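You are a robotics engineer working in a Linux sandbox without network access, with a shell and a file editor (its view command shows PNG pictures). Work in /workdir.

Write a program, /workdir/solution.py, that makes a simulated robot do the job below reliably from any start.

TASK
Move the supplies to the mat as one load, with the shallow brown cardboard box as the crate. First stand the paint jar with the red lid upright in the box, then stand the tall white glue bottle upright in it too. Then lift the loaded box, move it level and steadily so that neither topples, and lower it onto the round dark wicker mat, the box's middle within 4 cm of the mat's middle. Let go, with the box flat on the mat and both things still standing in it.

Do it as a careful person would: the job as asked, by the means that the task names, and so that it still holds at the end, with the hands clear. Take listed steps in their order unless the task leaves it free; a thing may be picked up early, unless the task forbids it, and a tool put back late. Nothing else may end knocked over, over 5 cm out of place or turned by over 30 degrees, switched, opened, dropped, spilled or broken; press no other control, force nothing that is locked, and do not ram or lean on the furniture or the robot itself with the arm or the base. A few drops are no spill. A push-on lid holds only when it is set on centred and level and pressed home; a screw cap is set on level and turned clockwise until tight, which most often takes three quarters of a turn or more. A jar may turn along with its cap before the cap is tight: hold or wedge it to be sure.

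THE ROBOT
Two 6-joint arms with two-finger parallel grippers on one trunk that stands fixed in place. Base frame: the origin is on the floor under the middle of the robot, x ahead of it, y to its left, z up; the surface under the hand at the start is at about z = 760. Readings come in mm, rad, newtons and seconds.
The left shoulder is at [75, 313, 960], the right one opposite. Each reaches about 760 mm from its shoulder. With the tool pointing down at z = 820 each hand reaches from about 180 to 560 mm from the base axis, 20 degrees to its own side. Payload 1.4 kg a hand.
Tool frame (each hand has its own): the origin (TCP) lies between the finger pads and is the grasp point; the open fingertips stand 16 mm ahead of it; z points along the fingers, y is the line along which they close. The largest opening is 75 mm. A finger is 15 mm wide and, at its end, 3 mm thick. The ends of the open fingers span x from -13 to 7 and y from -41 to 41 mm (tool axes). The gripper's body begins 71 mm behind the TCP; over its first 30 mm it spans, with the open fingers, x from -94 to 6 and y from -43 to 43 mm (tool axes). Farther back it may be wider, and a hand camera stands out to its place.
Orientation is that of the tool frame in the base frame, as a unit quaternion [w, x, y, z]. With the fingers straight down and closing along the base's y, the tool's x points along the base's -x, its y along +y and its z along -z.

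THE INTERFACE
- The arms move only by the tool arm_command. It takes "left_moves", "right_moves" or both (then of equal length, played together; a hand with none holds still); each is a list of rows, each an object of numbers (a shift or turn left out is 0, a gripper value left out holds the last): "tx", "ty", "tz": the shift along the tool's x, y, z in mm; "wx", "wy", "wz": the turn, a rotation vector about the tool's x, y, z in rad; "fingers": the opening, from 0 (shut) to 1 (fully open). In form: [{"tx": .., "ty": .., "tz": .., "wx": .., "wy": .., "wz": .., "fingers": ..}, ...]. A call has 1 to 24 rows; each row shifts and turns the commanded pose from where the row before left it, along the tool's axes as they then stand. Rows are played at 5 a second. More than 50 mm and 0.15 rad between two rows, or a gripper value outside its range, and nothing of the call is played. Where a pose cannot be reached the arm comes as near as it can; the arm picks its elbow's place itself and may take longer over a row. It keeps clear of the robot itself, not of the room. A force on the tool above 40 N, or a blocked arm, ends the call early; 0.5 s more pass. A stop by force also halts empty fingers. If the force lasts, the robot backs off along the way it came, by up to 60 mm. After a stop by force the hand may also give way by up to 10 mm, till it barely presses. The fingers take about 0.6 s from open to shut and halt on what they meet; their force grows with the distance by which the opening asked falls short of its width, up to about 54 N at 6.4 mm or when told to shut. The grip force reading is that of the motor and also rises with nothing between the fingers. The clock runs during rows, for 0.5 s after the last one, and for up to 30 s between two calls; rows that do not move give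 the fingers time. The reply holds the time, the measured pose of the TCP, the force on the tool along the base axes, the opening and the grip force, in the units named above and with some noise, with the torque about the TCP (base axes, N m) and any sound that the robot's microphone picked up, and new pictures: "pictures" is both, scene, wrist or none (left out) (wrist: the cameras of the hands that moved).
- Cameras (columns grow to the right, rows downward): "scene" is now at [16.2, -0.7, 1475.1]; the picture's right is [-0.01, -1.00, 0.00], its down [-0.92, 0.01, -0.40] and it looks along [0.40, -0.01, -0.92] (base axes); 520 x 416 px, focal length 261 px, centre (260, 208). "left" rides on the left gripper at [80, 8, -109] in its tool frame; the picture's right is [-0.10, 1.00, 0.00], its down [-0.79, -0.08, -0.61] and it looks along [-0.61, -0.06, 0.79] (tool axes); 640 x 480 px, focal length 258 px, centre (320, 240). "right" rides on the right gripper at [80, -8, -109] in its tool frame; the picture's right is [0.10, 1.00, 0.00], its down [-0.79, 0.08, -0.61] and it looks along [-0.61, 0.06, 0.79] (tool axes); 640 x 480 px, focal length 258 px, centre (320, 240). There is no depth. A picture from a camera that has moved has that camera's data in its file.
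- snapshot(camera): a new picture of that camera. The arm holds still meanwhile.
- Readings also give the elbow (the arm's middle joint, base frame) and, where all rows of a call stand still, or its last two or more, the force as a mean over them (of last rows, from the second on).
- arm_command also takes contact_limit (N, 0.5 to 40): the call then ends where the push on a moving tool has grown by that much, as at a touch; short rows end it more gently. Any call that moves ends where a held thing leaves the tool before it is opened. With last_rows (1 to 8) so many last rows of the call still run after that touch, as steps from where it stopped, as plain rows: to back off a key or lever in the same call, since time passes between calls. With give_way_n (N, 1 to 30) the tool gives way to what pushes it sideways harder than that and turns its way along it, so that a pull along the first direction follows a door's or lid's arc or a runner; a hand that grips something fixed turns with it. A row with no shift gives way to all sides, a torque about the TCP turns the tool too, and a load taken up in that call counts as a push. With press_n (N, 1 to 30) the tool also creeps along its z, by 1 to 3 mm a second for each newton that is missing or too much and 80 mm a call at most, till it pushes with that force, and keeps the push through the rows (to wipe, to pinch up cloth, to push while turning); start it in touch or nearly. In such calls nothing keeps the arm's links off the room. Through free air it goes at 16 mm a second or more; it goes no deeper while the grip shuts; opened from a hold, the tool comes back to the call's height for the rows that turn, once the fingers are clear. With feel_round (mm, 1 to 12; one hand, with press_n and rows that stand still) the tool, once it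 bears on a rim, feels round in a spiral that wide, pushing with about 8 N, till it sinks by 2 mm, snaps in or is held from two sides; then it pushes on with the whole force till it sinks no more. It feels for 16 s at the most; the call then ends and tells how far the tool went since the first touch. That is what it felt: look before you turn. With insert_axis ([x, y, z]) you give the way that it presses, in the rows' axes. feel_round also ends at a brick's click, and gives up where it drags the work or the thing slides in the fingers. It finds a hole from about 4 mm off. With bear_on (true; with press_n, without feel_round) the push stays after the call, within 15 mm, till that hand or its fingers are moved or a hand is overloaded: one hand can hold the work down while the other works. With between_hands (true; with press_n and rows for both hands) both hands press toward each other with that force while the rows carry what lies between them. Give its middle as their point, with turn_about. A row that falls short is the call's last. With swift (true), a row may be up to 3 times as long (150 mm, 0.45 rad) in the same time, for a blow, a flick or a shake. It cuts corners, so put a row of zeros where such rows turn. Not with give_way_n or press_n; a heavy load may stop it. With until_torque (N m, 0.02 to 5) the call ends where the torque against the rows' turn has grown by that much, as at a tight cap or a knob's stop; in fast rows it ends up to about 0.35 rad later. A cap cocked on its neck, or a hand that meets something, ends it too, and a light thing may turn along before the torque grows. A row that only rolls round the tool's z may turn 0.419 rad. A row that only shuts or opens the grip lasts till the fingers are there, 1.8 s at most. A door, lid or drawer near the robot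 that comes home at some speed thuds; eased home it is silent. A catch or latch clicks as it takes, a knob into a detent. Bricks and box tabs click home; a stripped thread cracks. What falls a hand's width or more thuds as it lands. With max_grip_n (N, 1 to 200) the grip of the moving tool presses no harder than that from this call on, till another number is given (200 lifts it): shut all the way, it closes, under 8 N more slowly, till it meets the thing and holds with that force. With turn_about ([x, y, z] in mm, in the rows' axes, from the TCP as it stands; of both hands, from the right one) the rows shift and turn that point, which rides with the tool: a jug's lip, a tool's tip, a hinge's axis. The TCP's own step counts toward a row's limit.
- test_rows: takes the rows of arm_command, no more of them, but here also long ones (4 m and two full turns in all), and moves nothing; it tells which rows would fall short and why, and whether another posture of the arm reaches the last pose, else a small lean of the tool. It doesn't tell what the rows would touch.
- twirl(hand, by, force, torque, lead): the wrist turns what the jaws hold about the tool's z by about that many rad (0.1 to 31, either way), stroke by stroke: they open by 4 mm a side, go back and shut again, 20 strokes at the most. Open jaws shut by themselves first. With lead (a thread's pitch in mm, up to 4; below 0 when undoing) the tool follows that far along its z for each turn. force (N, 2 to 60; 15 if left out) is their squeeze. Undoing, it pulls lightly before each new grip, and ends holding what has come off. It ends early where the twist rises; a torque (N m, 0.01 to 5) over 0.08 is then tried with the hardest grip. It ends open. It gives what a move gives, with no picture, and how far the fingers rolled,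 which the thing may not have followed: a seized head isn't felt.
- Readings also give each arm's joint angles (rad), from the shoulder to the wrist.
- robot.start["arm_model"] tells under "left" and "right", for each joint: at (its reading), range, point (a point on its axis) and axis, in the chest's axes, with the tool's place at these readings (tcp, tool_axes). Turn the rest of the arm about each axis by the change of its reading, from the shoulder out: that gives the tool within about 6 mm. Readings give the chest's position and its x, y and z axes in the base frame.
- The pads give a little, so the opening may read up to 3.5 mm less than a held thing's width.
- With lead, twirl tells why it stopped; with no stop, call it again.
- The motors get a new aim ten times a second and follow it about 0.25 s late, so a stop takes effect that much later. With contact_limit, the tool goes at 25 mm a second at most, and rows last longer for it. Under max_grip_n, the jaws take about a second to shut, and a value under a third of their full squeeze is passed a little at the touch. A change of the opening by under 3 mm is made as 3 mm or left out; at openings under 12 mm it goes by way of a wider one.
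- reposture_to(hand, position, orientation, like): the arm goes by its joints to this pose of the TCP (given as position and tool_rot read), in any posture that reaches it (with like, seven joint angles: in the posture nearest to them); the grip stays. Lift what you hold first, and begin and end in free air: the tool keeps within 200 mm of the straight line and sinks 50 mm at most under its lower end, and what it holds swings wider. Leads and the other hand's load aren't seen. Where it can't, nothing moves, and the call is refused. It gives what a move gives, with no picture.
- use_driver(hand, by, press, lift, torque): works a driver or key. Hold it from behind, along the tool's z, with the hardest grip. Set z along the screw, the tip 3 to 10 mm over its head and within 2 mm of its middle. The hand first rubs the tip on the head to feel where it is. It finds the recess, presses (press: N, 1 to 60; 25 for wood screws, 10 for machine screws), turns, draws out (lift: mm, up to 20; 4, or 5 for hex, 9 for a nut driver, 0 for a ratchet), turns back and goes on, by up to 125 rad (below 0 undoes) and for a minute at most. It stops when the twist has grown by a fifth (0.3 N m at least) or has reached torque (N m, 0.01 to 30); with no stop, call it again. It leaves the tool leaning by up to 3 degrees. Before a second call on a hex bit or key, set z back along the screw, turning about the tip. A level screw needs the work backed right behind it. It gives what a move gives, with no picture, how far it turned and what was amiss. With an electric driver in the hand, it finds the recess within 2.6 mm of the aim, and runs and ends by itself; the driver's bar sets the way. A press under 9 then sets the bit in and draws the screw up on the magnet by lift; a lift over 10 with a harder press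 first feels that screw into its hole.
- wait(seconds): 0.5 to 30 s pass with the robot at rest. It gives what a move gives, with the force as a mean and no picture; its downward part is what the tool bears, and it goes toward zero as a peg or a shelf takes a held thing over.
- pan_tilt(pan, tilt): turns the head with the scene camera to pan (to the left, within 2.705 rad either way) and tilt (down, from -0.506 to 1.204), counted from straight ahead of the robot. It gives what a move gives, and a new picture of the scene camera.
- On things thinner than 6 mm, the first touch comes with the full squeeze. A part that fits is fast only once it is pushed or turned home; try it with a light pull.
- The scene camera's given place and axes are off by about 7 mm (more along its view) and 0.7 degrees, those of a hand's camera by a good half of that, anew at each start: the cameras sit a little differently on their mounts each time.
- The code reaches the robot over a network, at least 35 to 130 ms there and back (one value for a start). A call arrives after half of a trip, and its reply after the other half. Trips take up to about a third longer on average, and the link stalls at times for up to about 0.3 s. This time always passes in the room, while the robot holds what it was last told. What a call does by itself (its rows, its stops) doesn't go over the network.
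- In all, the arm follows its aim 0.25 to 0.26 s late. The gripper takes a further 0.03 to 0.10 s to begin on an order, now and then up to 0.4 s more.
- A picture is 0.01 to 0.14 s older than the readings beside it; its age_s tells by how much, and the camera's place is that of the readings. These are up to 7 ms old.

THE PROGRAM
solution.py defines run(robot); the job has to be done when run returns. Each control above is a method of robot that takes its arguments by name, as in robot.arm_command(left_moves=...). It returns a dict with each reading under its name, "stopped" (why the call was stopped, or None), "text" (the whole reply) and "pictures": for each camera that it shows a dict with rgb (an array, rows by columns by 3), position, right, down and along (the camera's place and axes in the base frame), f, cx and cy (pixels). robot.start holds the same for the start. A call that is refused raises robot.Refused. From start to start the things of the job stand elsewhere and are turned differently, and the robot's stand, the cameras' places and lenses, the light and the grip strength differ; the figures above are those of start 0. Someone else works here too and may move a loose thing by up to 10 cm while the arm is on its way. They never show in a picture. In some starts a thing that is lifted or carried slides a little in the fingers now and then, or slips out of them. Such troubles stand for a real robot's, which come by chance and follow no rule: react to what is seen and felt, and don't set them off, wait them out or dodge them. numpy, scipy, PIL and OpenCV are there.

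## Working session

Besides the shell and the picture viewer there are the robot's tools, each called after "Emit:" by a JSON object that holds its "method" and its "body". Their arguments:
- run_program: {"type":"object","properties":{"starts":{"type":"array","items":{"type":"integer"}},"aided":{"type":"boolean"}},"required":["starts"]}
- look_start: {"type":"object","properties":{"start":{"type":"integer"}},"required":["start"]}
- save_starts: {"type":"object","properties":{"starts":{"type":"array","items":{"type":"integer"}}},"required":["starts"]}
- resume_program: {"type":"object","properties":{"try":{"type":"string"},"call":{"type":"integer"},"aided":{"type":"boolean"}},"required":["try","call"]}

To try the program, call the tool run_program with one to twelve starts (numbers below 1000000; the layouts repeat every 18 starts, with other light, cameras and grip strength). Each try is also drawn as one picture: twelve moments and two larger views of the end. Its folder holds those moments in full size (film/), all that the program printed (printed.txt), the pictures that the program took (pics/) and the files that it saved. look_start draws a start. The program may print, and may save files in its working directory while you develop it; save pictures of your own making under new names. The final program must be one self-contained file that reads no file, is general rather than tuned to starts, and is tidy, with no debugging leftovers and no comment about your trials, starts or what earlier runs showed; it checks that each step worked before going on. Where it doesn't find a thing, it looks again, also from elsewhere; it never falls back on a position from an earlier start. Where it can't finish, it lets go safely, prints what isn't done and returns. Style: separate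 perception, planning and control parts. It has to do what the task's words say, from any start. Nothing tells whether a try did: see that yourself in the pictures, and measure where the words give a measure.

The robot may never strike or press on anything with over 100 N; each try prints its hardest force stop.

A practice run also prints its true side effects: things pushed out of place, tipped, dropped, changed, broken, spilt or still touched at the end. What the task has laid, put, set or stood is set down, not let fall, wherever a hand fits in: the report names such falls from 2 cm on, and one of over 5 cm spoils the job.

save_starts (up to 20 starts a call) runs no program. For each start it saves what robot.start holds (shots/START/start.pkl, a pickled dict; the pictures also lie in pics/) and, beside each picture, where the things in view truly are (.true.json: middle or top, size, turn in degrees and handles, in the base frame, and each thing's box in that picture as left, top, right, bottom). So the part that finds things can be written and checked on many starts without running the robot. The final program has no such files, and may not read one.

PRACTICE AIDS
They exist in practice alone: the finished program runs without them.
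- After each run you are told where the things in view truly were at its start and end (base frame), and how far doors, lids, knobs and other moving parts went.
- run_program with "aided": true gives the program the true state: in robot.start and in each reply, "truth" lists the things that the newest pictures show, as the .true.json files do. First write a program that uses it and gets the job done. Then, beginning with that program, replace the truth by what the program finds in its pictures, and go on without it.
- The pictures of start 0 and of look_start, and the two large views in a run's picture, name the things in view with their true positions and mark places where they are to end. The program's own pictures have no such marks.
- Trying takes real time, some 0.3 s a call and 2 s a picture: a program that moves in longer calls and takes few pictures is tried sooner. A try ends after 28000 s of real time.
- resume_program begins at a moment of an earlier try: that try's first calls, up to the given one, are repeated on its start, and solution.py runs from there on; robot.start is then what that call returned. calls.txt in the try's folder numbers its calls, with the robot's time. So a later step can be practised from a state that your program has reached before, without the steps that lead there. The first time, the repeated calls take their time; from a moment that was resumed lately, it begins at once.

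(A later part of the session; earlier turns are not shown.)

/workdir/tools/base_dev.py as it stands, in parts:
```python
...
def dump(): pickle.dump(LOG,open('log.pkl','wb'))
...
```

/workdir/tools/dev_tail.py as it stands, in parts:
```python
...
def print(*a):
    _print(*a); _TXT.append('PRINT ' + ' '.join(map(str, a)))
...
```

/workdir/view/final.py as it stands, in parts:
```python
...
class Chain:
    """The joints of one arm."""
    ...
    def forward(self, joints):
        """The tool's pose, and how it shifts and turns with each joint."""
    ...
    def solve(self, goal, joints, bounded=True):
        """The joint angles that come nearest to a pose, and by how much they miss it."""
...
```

```bash
cd /workdir && cat > tools/t_wrist.py <<'EOF'
import sys,pickle,glob,re
exec(open('view/final.py').read())
np.set_printoptions(precision=2,suppress=True,linewidth=200)
rows=[]
for f in sorted(glob.glob('runs/%s_start*/log.pkl'%sys.argv[1])):
    L=pickle.load(open(f,'rb'))
    for sd in ('left','right'):
        ch=Chain(L[0][2],sd)
        for i,e in enumerate(L):
            if e[0]=='arm_command' and len(e[1].get(sd+'_moves',[]))>0 and len(e[1][sd+'_moves'])<24 and e[2][sd+'_gripper_force']<10:
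                r=e[2]
                j=np.array(r[sd+'_joint angles'])[Chain.JOINTS]
                aim,miss=ch.solve(e[3][sd]['command'],j,bounded=False)
                tau=ch.forward(j)[1].T@np.r_[r[sd+'_force'],np.array(r[sd+'_ft_torque'])*1e3]/1e3
                rows.append((f[5:17],i,sd[0],j,aim-j,tau))
    del L
pickle.dump(rows,open('view/wrist.pkl','wb'))
t=np.array([r[5] for r in rows]); print(len(rows),'tau percentiles',np.percentile(np.abs(t),[50,90,99,100],axis=0))
for r in rows:
    if abs(r[5][3])>0.3 and not (r[0].endswith('305') and r[1]>90): print(*r[:3],'j',r[3],'lag',r[4],'tau',r[5])
EOF
python tools/t_wrist.py '01[2-6]'
```

```text
2870 tau percentiles [[0.2  0.44 0.87 0.61 0.08 0.05]
 [0.45 0.95 1.74 1.37 0.2  0.14]
 [0.74 1.48 2.73 2.33 0.29 0.28]
 [1.11 2.34 3.76 3.38 0.42 0.45]]
012_start10/ 1 l j [0.04 0.18 1.48 1.48 1.57 0.04] lag [ 0.    0.01 -0.01  0.    0.   -0.  ] tau [-0.06  0.4   1.16  0.66  0.02  0.01]
012_start10/ 2 l j [-1.15 -0.08  1.81  0.9   1.52 -0.09] lag [-0.   -0.01  0.   -0.   -0.   -0.  ] tau [ 0.21 -0.59 -1.71 -1.12 -0.1   0.  ]
012_start10/ 6 l j [-1.15 -0.08  1.81  0.9   1.52 -0.09] lag [-0.   -0.01  0.   -0.   -0.   -0.  ] tau [-0.11 -0.43 -1.27 -0.81  0.04  0.06]
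012_start10/ 7 l j [ 0.52 -0.21  1.86  1.18  1.74  0.49] lag [ 0.   -0.01  0.01  0.01  0.01  0.  ] tau [-0.08 -0.15 -1.09 -0.87  0.07  0.01]
012_start10/ 8 l j [ 0.52 -0.21  1.86  1.18  1.74  0.49] lag [ 0.   -0.01  0.    0.01  0.01  0.  ] tau [ 0.01 -0.31 -1.27 -0.9  -0.    0.03]
012_start10/ 9 l j [ 0.11  0.02  1.67  1.1   1.46 -0.26] lag [-0.    0.01 -0.01  0.01 -0.   -0.01] tau [ 0.38  0.28  0.98  0.68 -0.16  0.15]
012_start10/ 10 l j [ 0.11  0.02  1.67  1.1   1.46 -0.26] lag [-0.    0.01 -0.01  0.01 -0.   -0.01] tau [ 0.24  0.56  1.4   0.84 -0.07  0.07]
012_start10/ 28 l j [0.56 0.42 2.   0.36 1.57 0.01] lag [-0.    0.    0.   -0.01 -0.   -0.  ] tau [ 0.1  -0.32 -0.76 -0.41 -0.04  0.02]
012_start10/ 30 l j [0.56 0.24 1.42 1.13 1.56 0.  ] lag [ 0.    0.01 -0.01  0.01  0.    0.  ] tau [-0.13  1.09  2.72  1.94  0.09 -0.1 ]
012_start10/ 31 l j [-1.16 -0.09  1.81  0.91  1.5  -0.1 ] lag [-0.01 -0.    0.   -0.   -0.01 -0.  ] tau [ 0.38 -0.69 -1.48 -0.82 -0.18  0.06]
012_start10/ 33 l j [-1.16 -0.09  1.81  0.91  1.5  -0.1 ] lag [-0.01 -0.    0.   -0.   -0.01 -0.  ] tau [ 0.5  -0.43 -1.27 -0.79 -0.24  0.06]
012_start10/ 34 l j [ 0.24 -0.38  1.98  1.18  1.64  0.24] lag [ 0.01 -0.01  0.01  0.    0.01  0.  ] tau [-0.25 -0.23 -0.92 -0.59  0.22 -0.09]
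012_start10/ 35 l j [ 0.24 -0.38  1.98  1.18  1.64  0.24] lag [ 0.01 -0.01  0.01  0.    0.01  0.  ] tau [-0.22 -0.17 -0.86 -0.63  0.18 -0.07]
012_start10/ 36 l j [-0.34 -0.1   1.79  1.11  1.57 -0.  ] lag [-0.    0.01 -0.01 -0.01 -0.   -0.  ] tau [ 0.25  0.1   0.98  0.88 -0.12  0.12]
012_start10/ 37 l j [-0.34 -0.1   1.79  1.11  1.57 -0.  ] lag [-0.    0.01 -0.01 -0.01 -0.   -0.  ] tau [ 0.17  0.12  1.1   0.96 -0.1   0.04]
012_start10/ 38 l j [-0.34 -0.1   1.96  0.93  1.58  0.  ] lag [-0.   -0.    0.01 -0.01  0.    0.  ] tau [-0.09 -0.44 -1.12 -0.61  0.08 -0.05]
012_start10/ 56 l j [0.4  0.57 1.15 1.07 1.56 0.  ] lag [-0.    0.01 -0.01  0.01  0.   -0.  ] tau [ 0.4   0.72  1.22  0.85 -0.18  0.06]
012_start10/ 57 l j [0.4  0.64 0.85 1.31 1.56 0.  ] lag [-0.    0.01 -0.01  0.01  0.    0.  ] tau [-0.04  1.1   2.3   2.1  -0.    0.  ]
012_start10/ 58 l j [-1.17 -0.08  1.81  0.9   1.51 -0.1 ] lag [-0.   -0.01  0.    0.   -0.   -0.  ] tau [ 0.19 -0.2  -0.99 -0.72 -0.1   0.05]
012_start10/ 3 r j [0.81 0.38 1.24 1.5  1.56 0.81] lag [-0.   -0.01 -0.01  0.   -0.    0.  ] tau [-0.2   0.86  0.05 -0.65  0.19  0.09]
012_start10/ 62 r j [0.99 0.92 0.35 1.49 1.86 0.93] lag [ 0.   -0.01  0.03 -0.02  0.    0.  ] tau [-0.17  0.69  1.2   1.52  0.05 -0.23]
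012_start10/ 65 r j [0.77 0.9  0.38 1.48 1.89 0.68] lag [-0.   -0.01  0.02 -0.01  0.   -0.01] tau [ 0.78  0.29  0.46  0.53 -0.29  0.01]
012_start10/ 66 r j [0.77 0.9  0.38 1.48 1.89 0.68] lag [-0.   -0.01  0.02 -0.01  0.   -0.01] tau [ 0.27  0.52  0.63  0.63 -0.14 -0.03]
012_start10/ 69 r j [0.78 0.82 1.21 0.8  1.9  0.67] lag [-0.   -0.02  0.01 -0.   -0.01 -0.01] tau [ 0.01 -0.25 -1.41 -1.3  -0.01  0.22]
012_start10/ 70 r j [0.78 0.82 1.21 0.8  1.9  0.67] lag [-0.   -0.02  0.01 -0.   -0.01 -0.01] tau [ 0.   -0.06 -1.28 -1.27  0.    0.22]
012_start10/ 75 r j [0.77 0.88 1.31 0.64 1.9  0.68] lag [-0.    0.01 -0.01  0.    0.   -0.  ] tau [-0.35  1.22  2.17  1.47  0.07 -0.14]
012_start10/ 76 r j [0.77 0.88 1.31 0.64 1.9  0.68] lag [-0.    0.01 -0.    0.    0.   -0.  ] tau [-0.43  0.7   1.81  1.37  0.13 -0.13]
012_start10/ 77 r j [0.77 0.88 1.3  0.64 1.9  0.68] lag [ 0.   -0.   -0.01  0.   -0.    0.  ] tau [-0.35  1.24  1.69  1.03  0.11 -0.14]
012_start10/ 78 r j [0.77 0.88 1.3  0.64 1.9  0.68] lag [ 0.   -0.   -0.01  0.   -0.    0.  ] tau [ 0.27  0.74  1.12  0.71 -0.08 -0.08]
012_start10/ 100 r j [0.07 0.31 1.31 1.06 1.64 0.04] lag [ 0.    0.02 -0.02  0.01  0.    0.  ] tau [-0.56  0.61  1.59  1.22  0.21 -0.04]
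012_start10/ 101 r j [-1.15 -0.21  1.92  0.86  1.51 -0.11] lag [ 0.   -0.01 -0.    0.   -0.    0.  ] tau [ 0.63  0.06 -0.35 -0.36 -0.32  0.13]
012_start10/ 104 r j [0.37 0.16 1.49 1.16 1.74 0.31] lag [ 0.    0.01 -0.01  0.01  0.    0.  ] tau [-0.64  0.96  2.33  1.55  0.23 -0.2 ]
012_start10/ 105 r j [0.37 0.16 1.49 1.16 1.74 0.31] lag [ 0.    0.01 -0.01  0.01  0.    0.  ] tau [-0.26  0.75  1.48  0.87  0.06 -0.1 ]
012_start10/ 106 r j [-1.15 -0.21  1.92  0.87  1.5  -0.11] lag [ 0.   -0.01  0.   -0.   -0.   -0.  ] tau [ 0.25 -0.38 -1.02 -0.65 -0.14  0.1 ]
012_start12/ 1 l j [0.15 0.07 1.62 1.45 1.58 0.15] lag [ 0.    0.01 -0.01  0.   -0.    0.  ] tau [-0.03  0.36  1.2   0.68  0.05 -0.03]
012_start12/ 2 l j [-1.15 -0.07  1.8   0.9   1.52 -0.09] lag [-0.   -0.02  0.01 -0.01 -0.   -0.  ] tau [ 0.16 -0.53 -1.81 -1.2  -0.09  0.01]
012_start12/ 6 l j [-1.15 -0.07  1.8   0.9   1.52 -0.09] lag [-0.   -0.02  0.01 -0.01 -0.   -0.  ] tau [ 0.36 -0.57 -1.42 -0.86 -0.2   0.05]
012_start12/ 7 l j [ 0.35 -0.21  1.87  1.15  1.69  0.34] lag [ 0.   -0.01  0.    0.    0.    0.  ] tau [-0.37 -0.34 -1.32 -0.92  0.29 -0.05]
012_start12/ 8 l j [ 0.35 -0.21  1.87  1.15  1.69  0.34] lag [ 0.   -0.01  0.    0.    0.    0.  ] tau [-0.04 -0.42 -1.29 -0.8  -0.01  0.03]
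012_start12/ 9 l j [-0.17  0.14  1.54  1.07  1.54 -0.03] lag [-0.    0.01 -0.01  0.   -0.01 -0.01] tau [0.12 0.68 1.63 1.05 0.01 0.04]
012_start12/ 10 l j [-0.17  0.14  1.54  1.07  1.54 -0.03] lag [-0.    0.01 -0.    0.   -0.01 -0.01] tau [ 0.2   0.66  1.36  0.81 -0.07  0.08]
012_start12/ 28 l j [ 0.5   0.57  1.76  0.45  1.53 -0.09] lag [ 0.    0.    0.01 -0.01  0.    0.  ] tau [ 0.1  -0.33 -0.64 -0.34 -0.05  0.02]
012_start12/ 30 l j [ 0.5   0.45  1.12  1.21  1.53 -0.09] lag [ 0.    0.01 -0.01  0.01  0.    0.  ] tau [-0.38  0.85  1.64  1.23  0.14 -0.06]
012_start12/ 31 l j [-1.11  0.01  1.72  0.9   1.5  -0.04] lag [-0.01 -0.01  0.01 -0.01 -0.   -0.  ] tau [ 0.31 -0.44 -1.47 -1.05 -0.12  0.  ]
012_start12/ 33 l j [-1.11  0.01  1.72  0.9   1.5  -0.04] lag [-0.01 -0.01  0.01 -0.01 -0.   -0.  ] tau [ 0.09 -0.43 -1.09 -0.69 -0.   -0.02]
012_start12/ 34 l j [ 0.07 -0.11  1.8   1.08  1.58  0.07] lag [ 0.   -0.01  0.01  0.   -0.    0.  ] tau [-0.08 -0.47 -1.35 -0.9   0.04 -0.02]
012_start12/ 35 l j [ 0.07 -0.11  1.8   1.08  1.58  0.07] lag [ 0.   -0.01  0.01  0.   -0.    0.  ] tau [-0.36 -0.48 -1.15 -0.67  0.17 -0.01]
012_start12/ 36 l j [-0.38  0.38  1.25  1.04  1.55 -0.01] lag [-0.    0.01 -0.    0.   -0.   -0.  ] tau [ 0.64  0.67  1.54  1.15 -0.19  0.09]
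012_start12/ 37 l j [-0.38  0.38  1.25  1.04  1.55 -0.01] lag [ 0.    0.01 -0.    0.   -0.   -0.  ] tau [ 0.17  1.16  1.79  1.13 -0.03  0.  ]
012_start12/ 38 l j [-0.38  0.38  1.45  0.85  1.57 -0.01] lag [ 0.01 -0.01  0.01 -0.01  0.01 -0.  ] tau [-0.16 -0.43 -1.45 -1.1   0.02  0.02]
012_start12/ 39 l j [-0.38  0.38  1.45  0.85  1.57 -0.01] lag [ 0.01 -0.01  0.01 -0.01  0.01 -0.  ] tau [-0.03 -0.55 -1.09 -0.71 -0.03  0.06]
012_start12/ 55 l j [ 0.37  0.67  1.22  0.79  1.55 -0.04] lag [ 0.   -0.    0.01 -0.01  0.01  0.  ] tau [-0.08 -0.17 -0.58 -0.47  0.02  0.01]
012_start12/ 56 l j [ 0.37  0.67  0.97  1.02  1.55 -0.04] lag [ 0.    0.02 -0.01  0.01  0.01  0.  ] tau [ 0.1   1.36  2.21  1.72 -0.04  0.04]
012_start12/ 57 l j [ 0.37  0.76  0.66  1.25  1.55 -0.04] lag [ 0.    0.01 -0.01  0.01  0.01  0.  ] tau [ 0.47  1.24  2.08  2.01 -0.15  0.09]
012_start12/ 58 l j [-1.12  0.01  1.71  0.91  1.51 -0.04] lag [-0.   -0.01  0.01 -0.   -0.    0.  ] tau [ 0.27 -0.21 -0.89 -0.7  -0.11  0.07]
012_start12/ 4 r j [-1.11 -0.15  1.87  0.9   1.54 -0.06] lag [-0.   -0.01  0.   -0.   -0.01 -0.  ] tau [ 0.23 -0.3  -0.74 -0.43 -0.1   0.07]
012_start12/ 60 r j [-1.12 -0.16  1.87  0.9   1.53 -0.06] lag [-0.   -0.01 -0.   -0.   -0.   -0.  ] tau [ 0.09  0.16 -0.29 -0.36 -0.05  0.03]
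012_start12/ 63 r j [0.93 0.94 0.29 1.46 1.85 0.88] lag [ 0.   -0.03  0.08  0.01 -0.    0.  ] tau [-0.11 -0.38 -0.39 -0.39  0.01  0.1 ]
012_start12/ 65 r j [0.67 0.9  0.44 1.33 1.75 0.67] lag [-0.   -0.01  0.03 -0.02 -0.   -0.  ] tau [ 0.3   1.14  2.24  2.74 -0.05 -0.26]
012_start12/ 66 r j [0.67 0.9  0.44 1.33 1.75 0.67] lag [-0.   -0.01  0.03 -0.02 -0.   -0.  ] tau [ 0.21  1.21  1.59  1.62 -0.06 -0.11]
012_start12/ 67 r j [0.67 1.07 0.67 1.08 1.76 0.68] lag [-0.    0.    0.01 -0.    0.01  0.  ] tau [ 0.2   1.66  2.92  2.85 -0.08 -0.32]
012_start12/ 68 r j [0.67 1.07 0.67 1.08 1.76 0.68] lag [-0.    0.    0.01 -0.    0.01  0.  ] tau [ 0.66  1.13  2.04  2.01 -0.21 -0.19]
012_start12/ 69 r j [0.67 1.07 0.93 0.82 1.77 0.69] lag [ 0.  0.  0. -0.  0.  0.] tau [-0.11 -0.5  -1.06 -0.91 -0.03  0.08]
012_start12/ 70 r j [0.67 1.07 0.93 0.82 1.77 0.69] lag [ 0.  0. -0.  0.  0.  0.] tau [-0.17 -0.72 -1.2  -0.95  0.03  0.08]
012_start12/ 71 r j [0.68 1.07 0.9  0.84 1.77 0.69] lag [ 0.    0.01 -0.    0.    0.   -0.  ] tau [-0.39  1.05  1.68  1.35  0.1  -0.19]
012_start12/ 72 r j [0.68 1.07 0.9  0.84 1.77 0.69] lag [ 0.    0.01 -0.    0.    0.   -0.  ] tau [-0.71  0.65  1.39  1.25  0.18 -0.16]
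012_start12/ 90 r j [0.04 0.72 1.54 0.49 1.6  0.1 ] lag [ 0.   -0.    0.01 -0.01  0.    0.  ] tau [ 0.18 -0.37 -1.01 -0.69 -0.11  0.04]
012_start12/ 92 r j [0.04 0.68 0.71 1.36 1.6  0.1 ] lag [ 0.    0.01 -0.02  0.02  0.    0.  ] tau [-0.14  1.24  2.15  2.01  0.04 -0.03]
012_start12/ 93 r j [-1.05 -0.18  1.85  0.94  1.54  0.05] lag [-0.   -0.01  0.   -0.   -0.   -0.  ] tau [ 0.26 -0.28 -0.6  -0.31 -0.1   0.04]
012_start12/ 95 r j [-1.05 -0.18  1.85  0.94  1.54  0.05] lag [-0.   -0.01  0.   -0.   -0.   -0.  ] tau [ 0.21 -0.21 -0.59 -0.34 -0.07  0.03]
012_start12/ 96 r j [0.32 0.32 1.29 1.16 1.69 0.34] lag [ 0.01  0.01 -0.01  0.01  0.   -0.  ] tau [-0.46  1.42  3.18  2.33  0.13 -0.19]
012_start12/ 97 r j [0.32 0.32 1.29 1.16 1.69 0.34] lag [ 0.01  0.01 -0.01  0.01  0.   -0.  ] tau [-0.38  0.42  1.24  0.97  0.14 -0.1 ]
012_start12/ 98 r j [-1.07 -0.17  1.85  0.94  1.52  0.04] lag [-0.   -0.01  0.01 -0.01 -0.   -0.  ] tau [ 0.26 -0.08 -0.96 -0.8  -0.14  0.12]
012_start15/ 1 l j [0.3  0.26 1.39 1.49 1.58 0.3 ] lag [ 0.    0.01 -0.01  0.01  0.    0.  ] tau [-0.22  0.65  1.3   0.66  0.2  -0.07]
012_start15/ 2 l j [-1.15 -0.08  1.81  0.89  1.52 -0.09] lag [-0.   -0.01 -0.   -0.   -0.   -0.01] tau [ 0.19 -0.26 -0.73 -0.41 -0.09  0.08]
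012_start15/ 5 l j [-1.15 -0.08  1.81  0.89  1.52 -0.09] lag [-0.   -0.   -0.   -0.   -0.   -0.01] tau [-0.06 -0.29 -0.78 -0.47  0.04  0.03]
012_start15/ 6 l j [ 0.8  -0.04  1.71  1.22  1.82  0.77] lag [ 0.    0.01 -0.01  0.01  0.    0.  ] tau [-0.03  0.31  0.74  0.42  0.01 -0.07]
012_start15/ 7 l j [ 0.8  -0.04  1.71  1.22  1.82  0.77] lag [ 0.    0.01 -0.01  0.01  0.    0.  ] tau [-0.21  0.23  0.75  0.51  0.06 -0.06]
012_start15/ 8 l j [ 0.41 -0.07  1.78  1.18  1.58 -0.06] lag [ 0.   -0.01  0.    0.01 -0.   -0.  ] tau [ 0.4  -0.22 -0.94 -0.65 -0.23  0.1 ]
012_start15/ 9 l j [ 0.41 -0.07  1.78  1.18  1.58 -0.06] lag [ 0.   -0.01  0.    0.01 -0.   -0.  ] tau [ 0.15 -0.05 -1.02 -0.93 -0.1   0.11]
012_start15/ 29 l j [ 0.79  0.41  1.17  1.31  1.53 -0.07] lag [ 0.01  0.02 -0.02  0.01  0.    0.01] tau [-0.33  0.77  1.85  1.44  0.17 -0.05]
012_start15/ 31 l j [-1.08 -0.05  1.79  0.86  1.63 -0.09] lag [-0.   -0.01  0.01 -0.01 -0.   -0.  ] tau [ 0.34 -0.48 -1.24 -0.76 -0.14  0.06]
012_start15/ 33 l j [-1.08 -0.05  1.79  0.86  1.63 -0.09] lag [-0.   -0.01  0.01 -0.01 -0.   -0.  ] tau [ 0.65 -0.27 -1.1  -0.8  -0.24  0.1 ]
012_start15/ 34 l j [ 0.66 -0.04  1.73  1.27  1.77  0.61] lag [ 0.01 -0.   -0.    0.01 -0.    0.  ] tau [-0.46  0.11 -0.46 -0.5   0.25  0.04]
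012_start15/ 36 l j [ 0.13  0.3   1.35  1.26  1.6  -0.04] lag [-0.    0.01 -0.01 -0.01 -0.   -0.  ] tau [ 0.05  0.75  1.53  1.04 -0.07  0.1 ]
012_start15/ 37 l j [ 0.13  0.3   1.35  1.26  1.6  -0.04] lag [-0.    0.01 -0.01 -0.01 -0.   -0.  ] tau [ 0.2   0.45  1.42  1.1  -0.09  0.08]
012_start15/ 38 l j [ 0.14  0.29  1.54  1.08  1.56 -0.01] lag [ 0.01 -0.01  0.01 -0.01 -0.    0.  ] tau [-0.14 -0.56 -1.91 -1.4   0.13 -0.09]
012_start15/ 39 l j [ 0.14  0.29  1.54  1.08  1.56 -0.01] lag [ 0.01 -0.01  0.01 -0.01 -0.    0.  ] tau [-0.1  -0.55 -1.42 -0.95  0.08 -0.05]
012_start15/ 56 l j [ 0.61  0.7   0.94  1.26  1.55 -0.04] lag [ 0.    0.01 -0.01  0.    0.    0.  ] tau [-0.16  1.32  1.51  0.89  0.08  0.01]
012_start15/ 57 l j [ 0.61  0.78  0.6   1.5   1.54 -0.04] lag [ 0.  0.  0. -0.  0.  0.] tau [-0.25 -1.41 -2.12 -1.97  0.09 -0.04]
012_start15/ 3 r j [-1.11 -0.15  1.87  0.91  1.53 -0.06] lag [-0.01 -0.01  0.   -0.01 -0.   -0.  ] tau [ 0.41 -0.34 -0.83 -0.5  -0.2   0.1 ]
012_start15/ 62 r j [0.97 0.47 1.08 1.38 1.86 0.94] lag [ 0.01  0.    0.01 -0.    0.01  0.  ] tau [-0.23  0.78  1.62  1.26  0.04 -0.22]
012_start15/ 63 r j [0.97 0.47 1.08 1.38 1.86 0.94] lag [ 0.01  0.    0.01 -0.    0.01  0.  ] tau [-0.42  0.85  1.46  1.03  0.09 -0.21]
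012_start15/ 64 r j [0.97 0.47 1.08 1.38 1.86 0.94] lag [ 0.01  0.    0.01 -0.    0.01  0.  ] tau [-0.68  0.55  1.59  1.36  0.2  -0.23]
012_start15/ 65 r j [0.67 0.3  1.36 1.11 1.84 0.69] lag [-0.01 -0.02  0.02 -0.02 -0.01 -0.01] tau [ 0.44 -0.37 -1.58 -1.33 -0.16  0.24]
012_start15/ 66 r j [0.67 0.3  1.36 1.11 1.84 0.69] lag [-0.01 -0.02  0.02 -0.02 -0.01 -0.01] tau [ 0.27 -0.51 -1.94 -1.62 -0.08  0.23]
012_start15/ 71 r j [0.66 0.5  1.98 0.29 1.83 0.68] lag [-0.    0.01 -0.01  0.01 -0.01  0.  ] tau [-0.36  0.36  0.87  0.47  0.19 -0.11]
012_start15/ 72 r j [0.66 0.5  1.98 0.29 1.83 0.68] lag [-0.    0.01 -0.01  0.01 -0.    0.  ] tau [-0.43  0.56  1.44  0.84  0.21 -0.17]
012_start15/ 73 r j [0.66 0.51 1.96 0.31 1.83 0.68] lag [ 0.    0.01 -0.    0.    0.    0.  ] tau [-0.1   0.22  1.12  0.75  0.06 -0.14]
012_start15/ 74 r j [0.66 0.51 1.96 0.31 1.83 0.68] lag [ 0.    0.01 -0.    0.    0.    0.  ] tau [-0.27  0.25  1.24  0.84  0.16 -0.17]
012_start15/ 94 r j [-0.24  0.17  1.5   1.04  1.5  -0.12] lag [-0.    0.01 -0.01  0.01 -0.   -0.  ] tau [ 0.58  0.91  1.99  1.29 -0.24  0.04]
012_start15/ 98 r j [ 0.05 -0.14  1.79  1.11  1.6   0.12] lag [ 0.   -0.01 -0.01  0.01 -0.01 -0.  ] tau [-0.38  0.01 -0.59 -0.56  0.23 -0.09]
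012_start15/ 100 r j [-1.12 -0.11  1.83  0.91  1.54  0.  ] lag [-0.01  0.   -0.    0.   -0.01 -0.  ] tau [ 0.29 -0.56 -0.92 -0.37 -0.14  0.07]
012_start20/ 1 l j [0.2  0.13 1.55 1.46 1.56 0.2 ] lag [ 0.    0.01 -0.01  0.    0.   -0.  ] tau [ 0.11  0.32  1.24  0.79 -0.02 -0.02]
012_start20/ 2 l j [-1.15 -0.08  1.8   0.9   1.52 -0.09] lag [-0.   -0.01  0.01 -0.01 -0.01 -0.  ] tau [ 0.12 -0.51 -0.96 -0.47 -0.08  0.06]
012_start20/ 6 l j [-1.15 -0.08  1.8   0.9   1.52 -0.09] lag [-0.   -0.01  0.01 -0.01 -0.01 -0.  ] tau [ 0.17 -0.39 -1.18 -0.74 -0.07  0.05]
012_start20/ 7 l j [ 0.65 -0.12  1.78  1.19  1.78  0.63] lag [ 0.   -0.01  0.01  0.01  0.    0.  ] tau [-0.26 -0.25 -0.85 -0.63  0.16  0.04]
< truncated lines 112-1757 >
...-0.06]
016_start308 111 r j [-1.18 -0.15  1.84  0.95  1.46 -0.04] lag [-0.01 -0.    0.   -0.   -0.   -0.01] tau [ 0.08 -0.35 -1.35 -0.96 -0.07  0.09]
016_start309 1 l j [-1.15 -0.09  1.81  0.9   1.52 -0.09] lag [-0.   -0.    0.   -0.   -0.01 -0.  ] tau [ 0.16 -0.55 -1.14 -0.63 -0.03  0.02]
016_start309 5 l j [-1.15 -0.09  1.81  0.9   1.52 -0.09] lag [-0.   -0.    0.   -0.   -0.01 -0.  ] tau [ 0.09 -0.33 -0.94 -0.61 -0.06  0.09]
016_start309 6 l j [ 0.69 -0.14  1.81  1.2   1.79  0.66] lag [ 0.   -0.01  0.01  0.01  0.    0.  ] tau [-0.06 -0.18 -0.91 -0.71  0.06 -0.01]
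016_start309 7 l j [ 0.69 -0.14  1.81  1.2   1.79  0.66] lag [ 0.   -0.01  0.01  0.01  0.    0.  ] tau [-0.29 -0.15 -0.7  -0.53  0.23 -0.05]
016_start309 8 l j [ 0.29 -0.07  1.78  1.08  1.59  0.  ] lag [-0.    0.   -0.   -0.01 -0.01 -0.  ] tau [-0.16  0.17  0.68  0.52  0.08  0.05]
016_start309 9 l j [ 0.29 -0.07  1.78  1.08  1.59  0.  ] lag [-0.    0.   -0.   -0.01 -0.01 -0.  ] tau [ 0.17  0.38  0.98  0.61 -0.09  0.09]
016_start309 29 l j [ 0.73  0.24  1.41  1.18  1.56 -0.01] lag [ 0.    0.01 -0.02  0.01 -0.   -0.  ] tau [-0.11  0.41  1.17  0.85  0.08 -0.02]
016_start309 33 l j [ 0.33 -0.33  1.96  1.17  1.68  0.3 ] lag [-0.    0.   -0.    0.01  0.    0.  ] tau [-0.35 -0.38 -1.08 -0.62  0.26 -0.06]
016_start309 34 l j [ 0.33 -0.33  1.96  1.17  1.68  0.3 ] lag [-0.    0.   -0.    0.01  0.    0.  ] tau [-0.46 -0.26 -0.87 -0.53  0.34 -0.1 ]
016_start309 35 l j [-0.3   0.25  1.41  1.14  1.58 -0.  ] lag [-0.    0.01 -0.01  0.01 -0.   -0.  ] tau [ 0.03  0.52  1.52  1.11 -0.01  0.11]
016_start309 36 l j [-0.3   0.25  1.41  1.14  1.58 -0.  ] lag [-0.    0.01 -0.01  0.01 -0.   -0.  ] tau [-0.02  0.71  1.66  1.12  0.03  0.03]
016_start309 37 l j [-0.3   0.23  1.62  0.96  1.59  0.  ] lag [-0. -0. -0. -0.  0.  0.] tau [-0.15 -0.64 -1.85 -1.25  0.04 -0.1 ]
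016_start309 38 l j [-0.3   0.23  1.62  0.96  1.59  0.  ] lag [-0. -0. -0. -0.  0.  0.] tau [-0.07 -0.25 -1.06 -0.8   0.   -0.04]
016_start309 55 l j [ 0.55  0.52  1.22  1.07  1.58 -0.01] lag [ 0.   -0.01 -0.01  0.01  0.    0.  ] tau [-0.07  0.41  0.89  0.66  0.02 -0.04]
016_start309 56 l j [ 0.55  0.55  0.99  1.28  1.58 -0.01] lag [ 0.    0.02 -0.03  0.02  0.    0.  ] tau [-0.25  0.98  1.98  1.66  0.11 -0.03]
016_start309 57 l j [-1.16 -0.1   1.83  0.89  1.52 -0.1 ] lag [-0.  0. -0.  0. -0. -0.] tau [ 0.33 -0.32 -1.34 -0.97 -0.16  0.08]
016_start309 2 r j [0.81 0.39 1.23 1.5  1.57 0.81] lag [-0.   -0.02  0.   -0.   -0.    0.  ] tau [ 0.05 -0.06 -1.12 -1.1  -0.06  0.14]
016_start309 3 r j [-1.11 -0.16  1.86  0.91  1.54 -0.06] lag [-0.   -0.01  0.01 -0.01 -0.01 -0.01] tau [ 0.38 -0.7  -1.32 -0.62 -0.19  0.09]
016_start309 61 r j [1.01 0.67 0.76 1.49 1.86 0.98] lag [ 0.  0. -0.  0.  0.  0.] tau [ 0.08 -0.43 -0.76 -0.69 -0.02  0.04]
016_start309 62 r j [1.01 0.67 0.76 1.49 1.86 0.98] lag [ 0.  0. -0.  0.  0.  0.] tau [-0.08 -0.83 -1.13 -0.86  0.03  0.08]
016_start309 63 r j [1.01 0.67 0.75 1.5  1.86 0.98] lag [ 0.  0.  0. -0.  0.  0.] tau [-0.52  0.85  1.65  1.58  0.14 -0.31]
016_start309 64 r j [0.7  0.57 0.96 1.37 1.75 0.69] lag [-0.01 -0.02  0.01 -0.   -0.01 -0.01] tau [ 0.1  -0.08 -0.34 -0.37  0.01  0.05]
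016_start309 65 r j [0.7  0.57 0.96 1.37 1.75 0.69] lag [-0.01 -0.02  0.01 -0.   -0.01 -0.01] tau [ 0.24 -0.64 -0.83 -0.53 -0.05  0.12]
016_start309 91 r j [-0.12  0.17  1.49  1.06  1.48 -0.08] lag [ 0.    0.01 -0.02  0.01 -0.    0.  ] tau [ 0.29  0.28  1.25  0.97 -0.08  0.01]
016_start309 92 r j [-1.14 -0.12  1.8   0.97  1.52 -0.07] lag [-0.   -0.01  0.   -0.    0.    0.  ] tau [ 0.24 -0.36 -1.07 -0.69 -0.15  0.05]
016_start309 95 r j [ 0.19 -0.07  1.74  1.13  1.59  0.2 ] lag [ 0.    0.01 -0.01  0.   -0.01 -0.  ] tau [-0.45  0.56  0.95  0.37  0.29 -0.09]
016_start309 96 r j [ 0.19 -0.07  1.74  1.13  1.59  0.2 ] lag [ 0.    0.01 -0.01  0.   -0.01 -0.  ] tau [-0.24  0.27  0.72  0.43  0.18 -0.11]
016_start309 97 r j [-1.14 -0.13  1.83  0.96  1.52 -0.08] lag [-0.   -0.01  0.01 -0.   -0.01 -0.01] tau [ 0.23 -0.46 -0.96 -0.48 -0.09  0.05]
016_start310 1 l j [0.24 0.18 1.5  1.48 1.58 0.24] lag [ 0.    0.01 -0.01  0.01 -0.    0.  ] tau [ 0.31  0.3   1.21  0.76 -0.18 -0.02]
016_start310 2 l j [-1.15 -0.08  1.8   0.9   1.52 -0.09] lag [-0.   -0.01  0.01 -0.01 -0.01 -0.  ] tau [ 0.06 -0.77 -1.92 -1.17 -0.04  0.03]
016_start310 6 l j [-1.15 -0.08  1.8   0.9   1.52 -0.09] lag [-0.   -0.01  0.01 -0.01 -0.01 -0.  ] tau [ 0.09 -0.2  -0.92 -0.65 -0.03  0.04]
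016_start310 7 l j [ 0.71 -0.14  1.81  1.2   1.79  0.68] lag [ 0.    0.   -0.    0.    0.01  0.  ] tau [-0.2   0.12  0.88  0.65  0.1  -0.14]
016_start310 8 l j [ 0.71 -0.14  1.81  1.2   1.79  0.68] lag [ 0.    0.   -0.    0.    0.01  0.  ] tau [-0.21  0.13  0.83  0.59  0.1  -0.13]
016_start310 20 l j [ 0.15 -0.09  2.23  0.72  1.55  0.06] lag [-0. -0.  0. -0. -0.  0.] tau [ 0.11 -0.36 -0.86 -0.43 -0.1   0.  ]
016_start310 23 l j [ 0.15 -0.13  1.82  1.18  1.55  0.06] lag [ 0.    0.   -0.01  0.01  0.    0.  ] tau [ 0.07  0.46  1.33  0.77 -0.01  0.  ]
016_start310 24 l j [-1.12 -0.03  1.77  0.93  1.62 -0.01] lag [-0.    0.   -0.01 -0.01 -0.01 -0.  ] tau [ 0.52  0.53  1.44  0.95 -0.24  0.1 ]
016_start310 26 l j [-1.12 -0.03  1.77  0.93  1.62 -0.01] lag [-0.    0.   -0.01 -0.01 -0.01 -0.  ] tau [ 0.25  0.44  1.23  0.86 -0.12  0.12]
016_start310 29 l j [ 0.09 -0.16  1.85  1.17  1.75  0.49] lag [-0.   -0.01  0.01 -0.01 -0.    0.  ] tau [ 0.26 -0.18 -0.92 -0.62 -0.14  0.12]
016_start310 30 l j [ 0.09 -0.16  1.85  1.17  1.75  0.49] lag [-0.   -0.01  0.01 -0.01 -0.    0.  ] tau [ 0.16 -0.16 -0.87 -0.68 -0.1   0.14]
016_start310 33 l j [ 0.12 -0.15  1.85  1.19  1.72  0.53] lag [-0.    0.   -0.01  0.   -0.   -0.  ] tau [-0.23  0.64  1.64  0.78  0.12 -0.13]
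016_start310 34 l j [0.36 0.07 1.64 1.17 1.71 0.51] lag [-0.    0.01 -0.01 -0.   -0.   -0.01] tau [-0.08  0.63  1.49  0.93 -0.01 -0.1 ]
016_start310 35 l j [0.36 0.07 1.64 1.17 1.71 0.51] lag [-0.    0.01 -0.01 -0.   -0.   -0.01] tau [-0.34  0.46  1.6   1.14  0.13 -0.14]
016_start310 36 l j [0.35 0.18 2.13 0.57 1.71 0.49] lag [-0.    0.01  0.01 -0.    0.    0.  ] tau [ 0.3  -0.56 -0.81 -0.3  -0.15  0.09]
016_start310 55 l j [0.72 0.65 0.81 1.44 1.56 0.08] lag [ 0.    0.01 -0.    0.    0.01  0.  ] tau [ 0.28  1.07  1.78  1.47 -0.04 -0.04]
016_start310 57 l j [-1.12 -0.06  1.8   0.89  1.63 -0.02] lag [-0.   -0.    0.   -0.01 -0.    0.  ] tau [ 0.14 -0.37 -1.2  -0.8  -0.03  0.07]
016_start310 59 l j [-1.12 -0.06  1.8   0.89  1.63 -0.02] lag [-0.   -0.    0.   -0.01 -0.    0.  ] tau [ 0.24 -0.15 -0.85 -0.62 -0.07  0.04]
016_start310 62 l j [-0.14  0.41  1.21  1.23  1.6   0.09] lag [-0.    0.01 -0.01  0.   -0.   -0.01] tau [-0.15  0.86  1.74  1.24  0.1   0.01]
016_start310 63 l j [-0.14  0.41  1.21  1.23  1.6   0.09] lag [-0.    0.01 -0.01  0.   -0.   -0.01] tau [ 0.06  0.74  1.61  1.19 -0.03  0.05]
016_start310 64 l j [-0.13  0.3   1.54  0.92  1.59  0.11] lag [ 0.   -0.01  0.01 -0.01 -0.01  0.  ] tau [ 0.06 -0.37 -1.41 -1.07  0.02 -0.03]
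016_start310 65 l j [-0.13  0.3   1.54  0.92  1.59  0.11] lag [ 0.   -0.01  0.01 -0.01 -0.01  0.  ] tau [-0.08 -0.36 -1.45 -1.13  0.08 -0.02]
016_start310 81 l j [0.56 0.74 1.11 0.9  1.53 0.09] lag [-0.    0.01  0.   -0.   -0.   -0.  ] tau [ 0.17 -0.81 -1.04 -0.63 -0.07 -0.02]
016_start310 82 l j [0.56 0.78 0.82 1.16 1.53 0.08] lag [-0.    0.01  0.   -0.   -0.   -0.  ] tau [ 0.14  1.03  1.72  1.47  0.03 -0.05]
016_start310 83 l j [0.56 0.99 0.34 1.52 1.53 0.08] lag [-0.   -0.02  0.03 -0.03 -0.01 -0.  ] tau [-0.25 -0.21 -0.77 -1.19  0.05  0.04]
016_start310 4 r j [-1.12 -0.15  1.87  0.91  1.54 -0.06] lag [-0.   -0.    0.   -0.01 -0.01 -0.  ] tau [ 0.36 -0.23 -1.31 -0.97 -0.19  0.09]
016_start310 89 r j [0.86 0.61 0.87 1.43 1.83 0.83] lag [0.01 0.01 0.   0.   0.01 0.01] tau [-0.12  0.32  0.67  0.62  0.04 -0.17]
016_start310 90 r j [0.86 0.61 0.87 1.43 1.83 0.83] lag [0.01 0.01 0.   0.   0.01 0.01] tau [-0.34  0.25  0.61  0.58  0.1  -0.11]
016_start310 91 r j [0.86 0.62 0.84 1.45 1.83 0.83] lag [ 0.01 -0.01  0.02 -0.02  0.01  0.01] tau [-0.28  0.81  1.76  1.63  0.06 -0.27]
016_start310 92 r j [0.55 0.62 0.87 1.37 1.76 0.57] lag [ 0.   -0.03  0.03 -0.02 -0.   -0.01] tau [-0.12 -0.09 -0.88 -1.01  0.09  0.14]
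016_start310 93 r j [0.55 0.62 0.87 1.37 1.76 0.57] lag [ 0.   -0.03  0.03 -0.02 -0.   -0.01] tau [ 0.35 -0.17 -1.11 -1.26 -0.09  0.19]
016_start310 100 r j [0.55 0.72 1.6  0.55 1.75 0.57] lag [-0.   -0.02  0.01 -0.01  0.01 -0.01] tau [ 0.54  0.11 -0.99 -0.9  -0.24  0.18]
016_start310 101 r j [0.55 0.72 1.6  0.55 1.75 0.57] lag [-0.   -0.02  0.01 -0.01  0.01 -0.01] tau [-0.05 -0.23 -1.45 -1.12 -0.03  0.15]
016_start310 119 r j [-0.2   0.64  1.72  0.47  1.53 -0.13] lag [ 0.   -0.01  0.01 -0.01  0.   -0.01] tau [-0.41 -0.67 -1.38 -0.81  0.15 -0.04]
016_start310 121 r j [-0.2   0.5   1.04  1.29  1.53 -0.13] lag [ 0.    0.   -0.   -0.    0.   -0.01] tau [-0.22  0.99  1.88  1.45  0.1   0.02]
016_start310 122 r j [-1.12 -0.15  1.85  0.92  1.58 -0.04] lag [-0.   -0.01  0.01 -0.02 -0.01  0.  ] tau [-0.03 -0.11 -1.02 -0.81  0.05 -0.01]
016_start310 124 r j [-1.12 -0.15  1.85  0.91  1.58 -0.04] lag [-0.   -0.01  0.01 -0.01 -0.01  0.  ] tau [-0.06 -0.21 -1.09 -0.78  0.09 -0.04]
016_start310 125 r j [0.02 0.09 1.6  1.12 1.58 0.06] lag [ 0.01  0.   -0.01  0.    0.    0.  ] tau [-0.46  0.39  1.12  0.76  0.25 -0.08]
016_start310 126 r j [0.02 0.09 1.6  1.12 1.58 0.06] lag [ 0.01  0.   -0.01  0.    0.    0.  ] tau [-0.31  0.59  1.56  1.    0.23 -0.1 ]
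016_start310 127 r j [-1.12 -0.16  1.88  0.91  1.57 -0.04] lag [-0.   -0.01  0.01 -0.01 -0.01 -0.  ] tau [ 0.42 -0.21 -1.1  -0.82 -0.21  0.07]
016_start311 1 l j [-1.15 -0.08  1.81  0.9   1.52 -0.09] lag [-0.01 -0.01  0.01 -0.   -0.01 -0.01] tau [ 0.15 -0.27 -1.16 -0.86 -0.08  0.01]
016_start311 4 l j [-1.15 -0.08  1.81  0.9   1.52 -0.09] lag [-0.01 -0.01  0.01 -0.   -0.01 -0.01] tau [ 0.41 -0.17 -1.29 -1.03 -0.19  0.07]
016_start311 7 l j [ 0.34  0.15  1.54  1.07  1.59 -0.04] lag [-0.    0.01 -0.   -0.01 -0.01 -0.  ] tau [0.05 0.29 0.81 0.6  0.02 0.01]
016_start311 8 l j [ 0.34  0.15  1.54  1.07  1.59 -0.04] lag [-0.    0.01 -0.   -0.01 -0.01 -0.  ] tau [ 0.02 -0.1   0.33  0.4   0.03  0.02]
016_start311 12 l j [ 0.35  0.37  2.1   0.3   1.61 -0.03] lag [ 0.    0.01  0.   -0.    0.    0.  ] tau [-0.09 -0.15  0.38  0.36  0.02 -0.04]
016_start311 28 l j [ 0.7   0.81  0.52  1.48  1.61 -0.03] lag [ 0.    0.03 -0.06  0.03  0.    0.  ] tau [-0.13  0.81  1.36  1.46  0.03  0.02]
016_start311 30 l j [-1.2  -0.06  1.75  0.9   1.46 -0.13] lag [ 0.   -0.01  0.    0.   -0.    0.  ] tau [ 0.26 -0.63 -1.34 -0.77 -0.14  0.09]
016_start311 32 l j [-1.2  -0.06  1.75  0.9   1.46 -0.13] lag [ 0.   -0.01  0.    0.   -0.    0.  ] tau [ 0.53 -0.02 -0.6  -0.52 -0.23  0.08]
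016_start311 33 l j [0.53 0.03 1.64 1.14 1.77 0.48] lag [ 0.  0. -0.  0.  0. -0.] tau [-0.43  0.53  1.38  0.88  0.17 -0.15]
016_start311 34 l j [0.53 0.03 1.64 1.14 1.77 0.48] lag [ 0.  0. -0.  0.  0. -0.] tau [-0.31  0.36  1.22  0.83  0.09 -0.16]
016_start311 35 l j [ 0.    0.29  1.34  1.11  1.59 -0.04] lag [-0.    0.01 -0.    0.   -0.01 -0.  ] tau [ 0.23  0.47  1.82  1.51 -0.07  0.09]
016_start311 36 l j [ 0.    0.29  1.34  1.11  1.59 -0.04] lag [-0.    0.01 -0.    0.   -0.01 -0.  ] tau [ 0.21  1.05  1.91  1.22 -0.11  0.08]
016_start311 37 l j [ 0.01  0.01  1.98  0.44  1.59 -0.05] lag [-0.   -0.01  0.01 -0.01 -0.01 -0.  ] tau [-0.25 -0.74 -1.8  -1.05  0.12  0.03]
016_start311 38 l j [ 0.01  0.01  1.99  0.44  1.59 -0.05] lag [-0.   -0.01  0.01 -0.01 -0.01 -0.  ] tau [ 0.24 -0.42 -1.42 -0.9  -0.07  0.05]
016_start311 39 l j [ 0.01  0.07  2.16  0.19  1.59 -0.04] lag [ 0.    0.01  0.01 -0.02  0.    0.01] tau [-0.29 -0.38 -0.78 -0.39  0.12 -0.14]
016_start311 54 l j [ 0.54  0.65  1.33  0.43  1.59 -0.01] lag [ 0.    0.    0.   -0.01 -0.    0.  ] tau [-0.22 -0.67 -0.68 -0.34  0.06  0.02]
016_start311 56 l j [ 0.54  0.68  0.84  0.89  1.59 -0.02] lag [ 0.    0.01 -0.    0.    0.    0.  ] tau [-0.52  1.47  2.63  2.29  0.17 -0.02]
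016_start311 58 l j [-1.18 -0.06  1.77  0.9   1.49 -0.09] lag [-0.   -0.01  0.01 -0.    0.   -0.  ] tau [ 0.24 -0.04 -1.06 -0.93 -0.11  0.04]
016_start311 2 r j [-1.12 -0.15  1.87  0.9   1.53 -0.06] lag [ 0.   -0.01  0.   -0.   -0.   -0.  ] tau [ 0.26 -0.38 -1.6  -1.15 -0.16  0.11]
016_start311 62 r j [0.76 0.77 0.59 1.5  1.81 0.73] lag [ 0.    0.01 -0.    0.    0.    0.  ] tau [-0.31 -0.01  0.4   0.6   0.09 -0.13]
016_start311 63 r j [0.76 0.77 0.59 1.5  1.81 0.73] lag [ 0.    0.01 -0.    0.    0.    0.  ] tau [ 0.02 -0.05  0.19  0.31  0.01 -0.05]
016_start311 64 r j [0.77 0.78 0.59 1.5  1.81 0.73] lag [ 0.    0.01 -0.    0.    0.    0.01] tau [-0.52  0.49  0.88  0.91  0.13 -0.15]
016_start311 65 r j [0.5  0.92 0.43 1.47 1.74 0.53] lag [-0.    0.03 -0.06  0.03 -0.01 -0.01] tau [-0.06  1.09  1.29  1.22 -0.   -0.09]
016_start311 66 r j [0.5  0.92 0.43 1.47 1.74 0.53] lag [-0.    0.04 -0.06  0.03 -0.   -0.01] tau [ 0.32  0.41  0.67  0.77 -0.09 -0.  ]
016_start311 69 r j [0.52 0.73 1.4  0.65 1.8  0.54] lag [ 0.   -0.02  0.01 -0.01  0.    0.  ] tau [-0.11 -0.24 -1.59 -1.34  0.    0.12]
016_start311 70 r j [0.53 0.73 1.4  0.65 1.8  0.54] lag [ 0.   -0.02  0.01 -0.01  0.    0.  ] tau [ 0.34 -0.63 -1.85 -1.38 -0.16  0.11]
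016_start311 71 r j [0.52 0.69 1.42 0.65 1.79 0.53] lag [-0.   -0.02  0.01 -0.   -0.   -0.01] tau [ 0.5  -0.54 -1.67 -1.29 -0.13  0.16]
016_start311 72 r j [0.52 0.69 1.42 0.65 1.79 0.53] lag [-0.   -0.01  0.01 -0.   -0.   -0.01] tau [ 0.4   0.05 -1.22 -1.15 -0.16  0.19]
016_start311 75 r j [0.51 0.79 1.51 0.47 1.78 0.53] lag [-0.    0.02 -0.01  0.01 -0.01 -0.  ] tau [ 0.07  0.44  1.35  0.99 -0.02 -0.06]
016_start311 76 r j [0.51 0.79 1.51 0.47 1.78 0.53] lag [-0.    0.02 -0.01  0.01 -0.01 -0.  ] tau [-0.15  0.39  1.4   1.04  0.14 -0.08]
016_start311 77 r j [0.51 0.79 1.48 0.49 1.78 0.53] lag [ 0.    0.01 -0.01  0.01 -0.01 -0.  ] tau [-0.16  0.35  1.3   0.97  0.11 -0.09]
016_start311 78 r j [0.51 0.79 1.48 0.49 1.78 0.53] lag [ 0.    0.01 -0.01  0.01 -0.01 -0.  ] tau [-0.37  0.22  1.23  0.96  0.14 -0.1 ]
016_start311 96 r j [-0.19  0.73  1.57  0.42  1.5  -0.1 ] lag [-0.    0.01 -0.01  0.   -0.   -0.  ] tau [-0.04  0.83  1.21  0.69  0.02  0.02]
016_start311 98 r j [-0.19  0.65  0.81  1.26  1.5  -0.1 ] lag [ 0.    0.01 -0.01  0.01 -0.   -0.  ] tau [ 0.5   1.18  2.1   1.86 -0.13  0.08]
016_start311 99 r j [-1.12 -0.18  1.88  0.92  1.55 -0.01] lag [ 0.   -0.02  0.01 -0.    0.    0.01] tau [ 0.29 -0.81 -1.97 -1.15 -0.12 -0.  ]
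016_start311 101 r j [-1.12 -0.19  1.88  0.92  1.55 -0.01] lag [ 0.   -0.01  0.01 -0.    0.    0.  ] tau [-0.07 -0.1  -0.79 -0.66  0.08 -0.08]
016_start311 102 r j [0.03 0.26 1.38 1.13 1.59 0.08] lag [ 0.01  0.01 -0.    0.01  0.    0.  ] tau [-0.21  0.74  1.72  1.19  0.13 -0.06]
016_start311 103 r j [0.03 0.26 1.38 1.13 1.59 0.08] lag [ 0.01  0.01 -0.    0.01  0.    0.  ] tau [-0.26  0.59  1.37  0.97  0.13 -0.05]
016_start311 104 r j [-1.11 -0.21  1.93  0.91  1.54 -0.01] lag [-0.   -0.01  0.01 -0.01 -0.   -0.  ] tau [ 0.13 -0.13 -0.9  -0.69 -0.08  0.06]
```

```bash
cd /workdir && cat > tools/t_wrist.py <<'EOF'
import sys,pickle,glob,re
exec(open('view/final.py').read())
np.set_printoptions(precision=2,suppress=True,linewidth=200)
rows=[]
for f in sorted(glob.glob('runs/%s_start*/log.pkl'%sys.argv[1])):
    L=pickle.load(open(f,'rb'))
    for sd in ('left','right'):
        ch=Chain(L[0][2],sd)
        for i,e in enumerate(L):
            if e[0]=='arm_command' and len(e[1].get(sd+'_moves',[]))>3 and e[2][sd+'_gripper_force']<10:
                r=e[2]
                j=np.array(r[sd+'_joint angles'])[Chain.JOINTS]
                aim,miss=ch.solve(e[3][sd]['command'],j,bounded=False)
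                rows.append((f[5:17],i,sd[0],j,aim-j,np.array(r[sd+'_force']),np.array(r[sd+'_ft_torque']),len(e[1][sd+'_moves'])))
    del L
pickle.dump(rows,open('view/wrist.pkl','wb'))
t=np.array([np.linalg.norm(r[6]) for r in rows]); print(len(rows),'|M| percentiles',np.percentile(t,[50,90,99,100]))
n=0
for r in rows:
    if np.linalg.norm(r[6])>0.25 and not (r[0].endswith('305') and r[1]>89) and n<25:
        n+=1; print(*r[:3],'j',r[3],'lag',r[4],'F',r[5].round(),'M',r[6],r[7])
EOF
python tools/t_wrist.py '01[2-6]'
```

```text
1624 |M| percentiles [0.07 0.1  0.46 0.82]
012_start12/ 61 r j [0.75 0.89 0.41 1.44 1.84 0.79] lag [ 0.18  0.02 -0.04  0.03  0.01  0.09] F [-1. -2. -4.] M [ 0.42 -0.37  0.05] 24
012_start12/ 62 r j [0.93 0.95 0.29 1.46 1.85 0.88] lag [ 0.   -0.03  0.08  0.01 -0.    0.  ] F [ 0. -2. -0.] M [ 0.39 -0.23  0.05] 6
012_start20/ 66 r j [0.91 0.75 0.63 1.46 1.85 0.89] lag [ 0.03  0.02 -0.02  0.03  0.01  0.02] F [ -6. -10.  -6.] M [ 0.24 -0.18  0.05] 24
013_start30/ 62 r j [0.68 0.91 0.38 1.41 1.84 0.75] lag [ 0.24  0.02 -0.   -0.05  0.01  0.11] F [-5. -5. -2.] M [ 0.2  -0.16  0.06] 24
013_start35/ 61 r j [0.95 0.72 0.69 1.45 1.86 0.93] lag [ 0.04  0.01 -0.01  0.05  0.01  0.02] F [-5. -9. -7.] M [ 0.27 -0.19  0.02] 24
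013_start38/ 61 r j [0.95 0.75 0.64 1.47 1.86 0.93] lag [0.03 0.   0.01 0.03 0.   0.02] F [-2. -5. -4.] M [ 0.25 -0.19  0.03] 24
016_start305 84 r j [0.86 0.82 0.53 1.4  1.83 0.84] lag [ 0.04  0.   -0.    0.1   0.02  0.02] F [ -8. -10.  -8.] M [ 0.64 -0.51  0.03] 24
016_start305 88 r j [0.71 0.75 0.64 1.43 1.75 0.73] lag [-0.04 -0.01 -0.    0.15 -0.01 -0.03] F [ 5.  5. -0.] M [ 0.43 -0.55 -0.02] 6
016_start305 89 r j [0.71 0.74 0.69 1.43 1.75 0.73] lag [ 0.01  0.03 -0.11  0.18  0.01 -0.  ] F [-6. -4. -6.] M [ 0.46 -0.55 -0.03] 4
016_start307 38 l j [0.06 0.96 0.29 1.42 1.69 0.38] lag [-0.01 -0.05  0.08  0.03 -0.    0.  ] F [-2. -0. -3.] M [-0.04 -0.65 -0.05] 4
016_start307 54 l j [0.06 0.87 0.38 1.35 1.69 0.38] lag [ 0.    0.03 -0.02  0.12 -0.   -0.  ] F [-8.  1. -5.] M [-0.07 -0.81  0.01] 4
016_start307 60 l j [ 0.03  0.93  0.31  1.38  1.38 -0.47] lag [-0.01 -0.02  0.06  0.06 -0.01 -0.  ] F [-4.  0. -2.] M [-0.01 -0.71  0.05] 8
016_start308 66 r j [0.9  0.78 0.59 1.46 1.84 0.88] lag [ 0.03  0.01 -0.    0.04  0.01  0.01] F [-4. -7. -4.] M [ 0.31 -0.22  0.02] 24
016_start308 70 r j [0.65 0.78 0.57 1.44 1.73 0.68] lag [-0.    0.02 -0.05  0.08 -0.01 -0.  ] F [-2.  0. -2.] M [ 0.22 -0.32 -0.11] 6
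```

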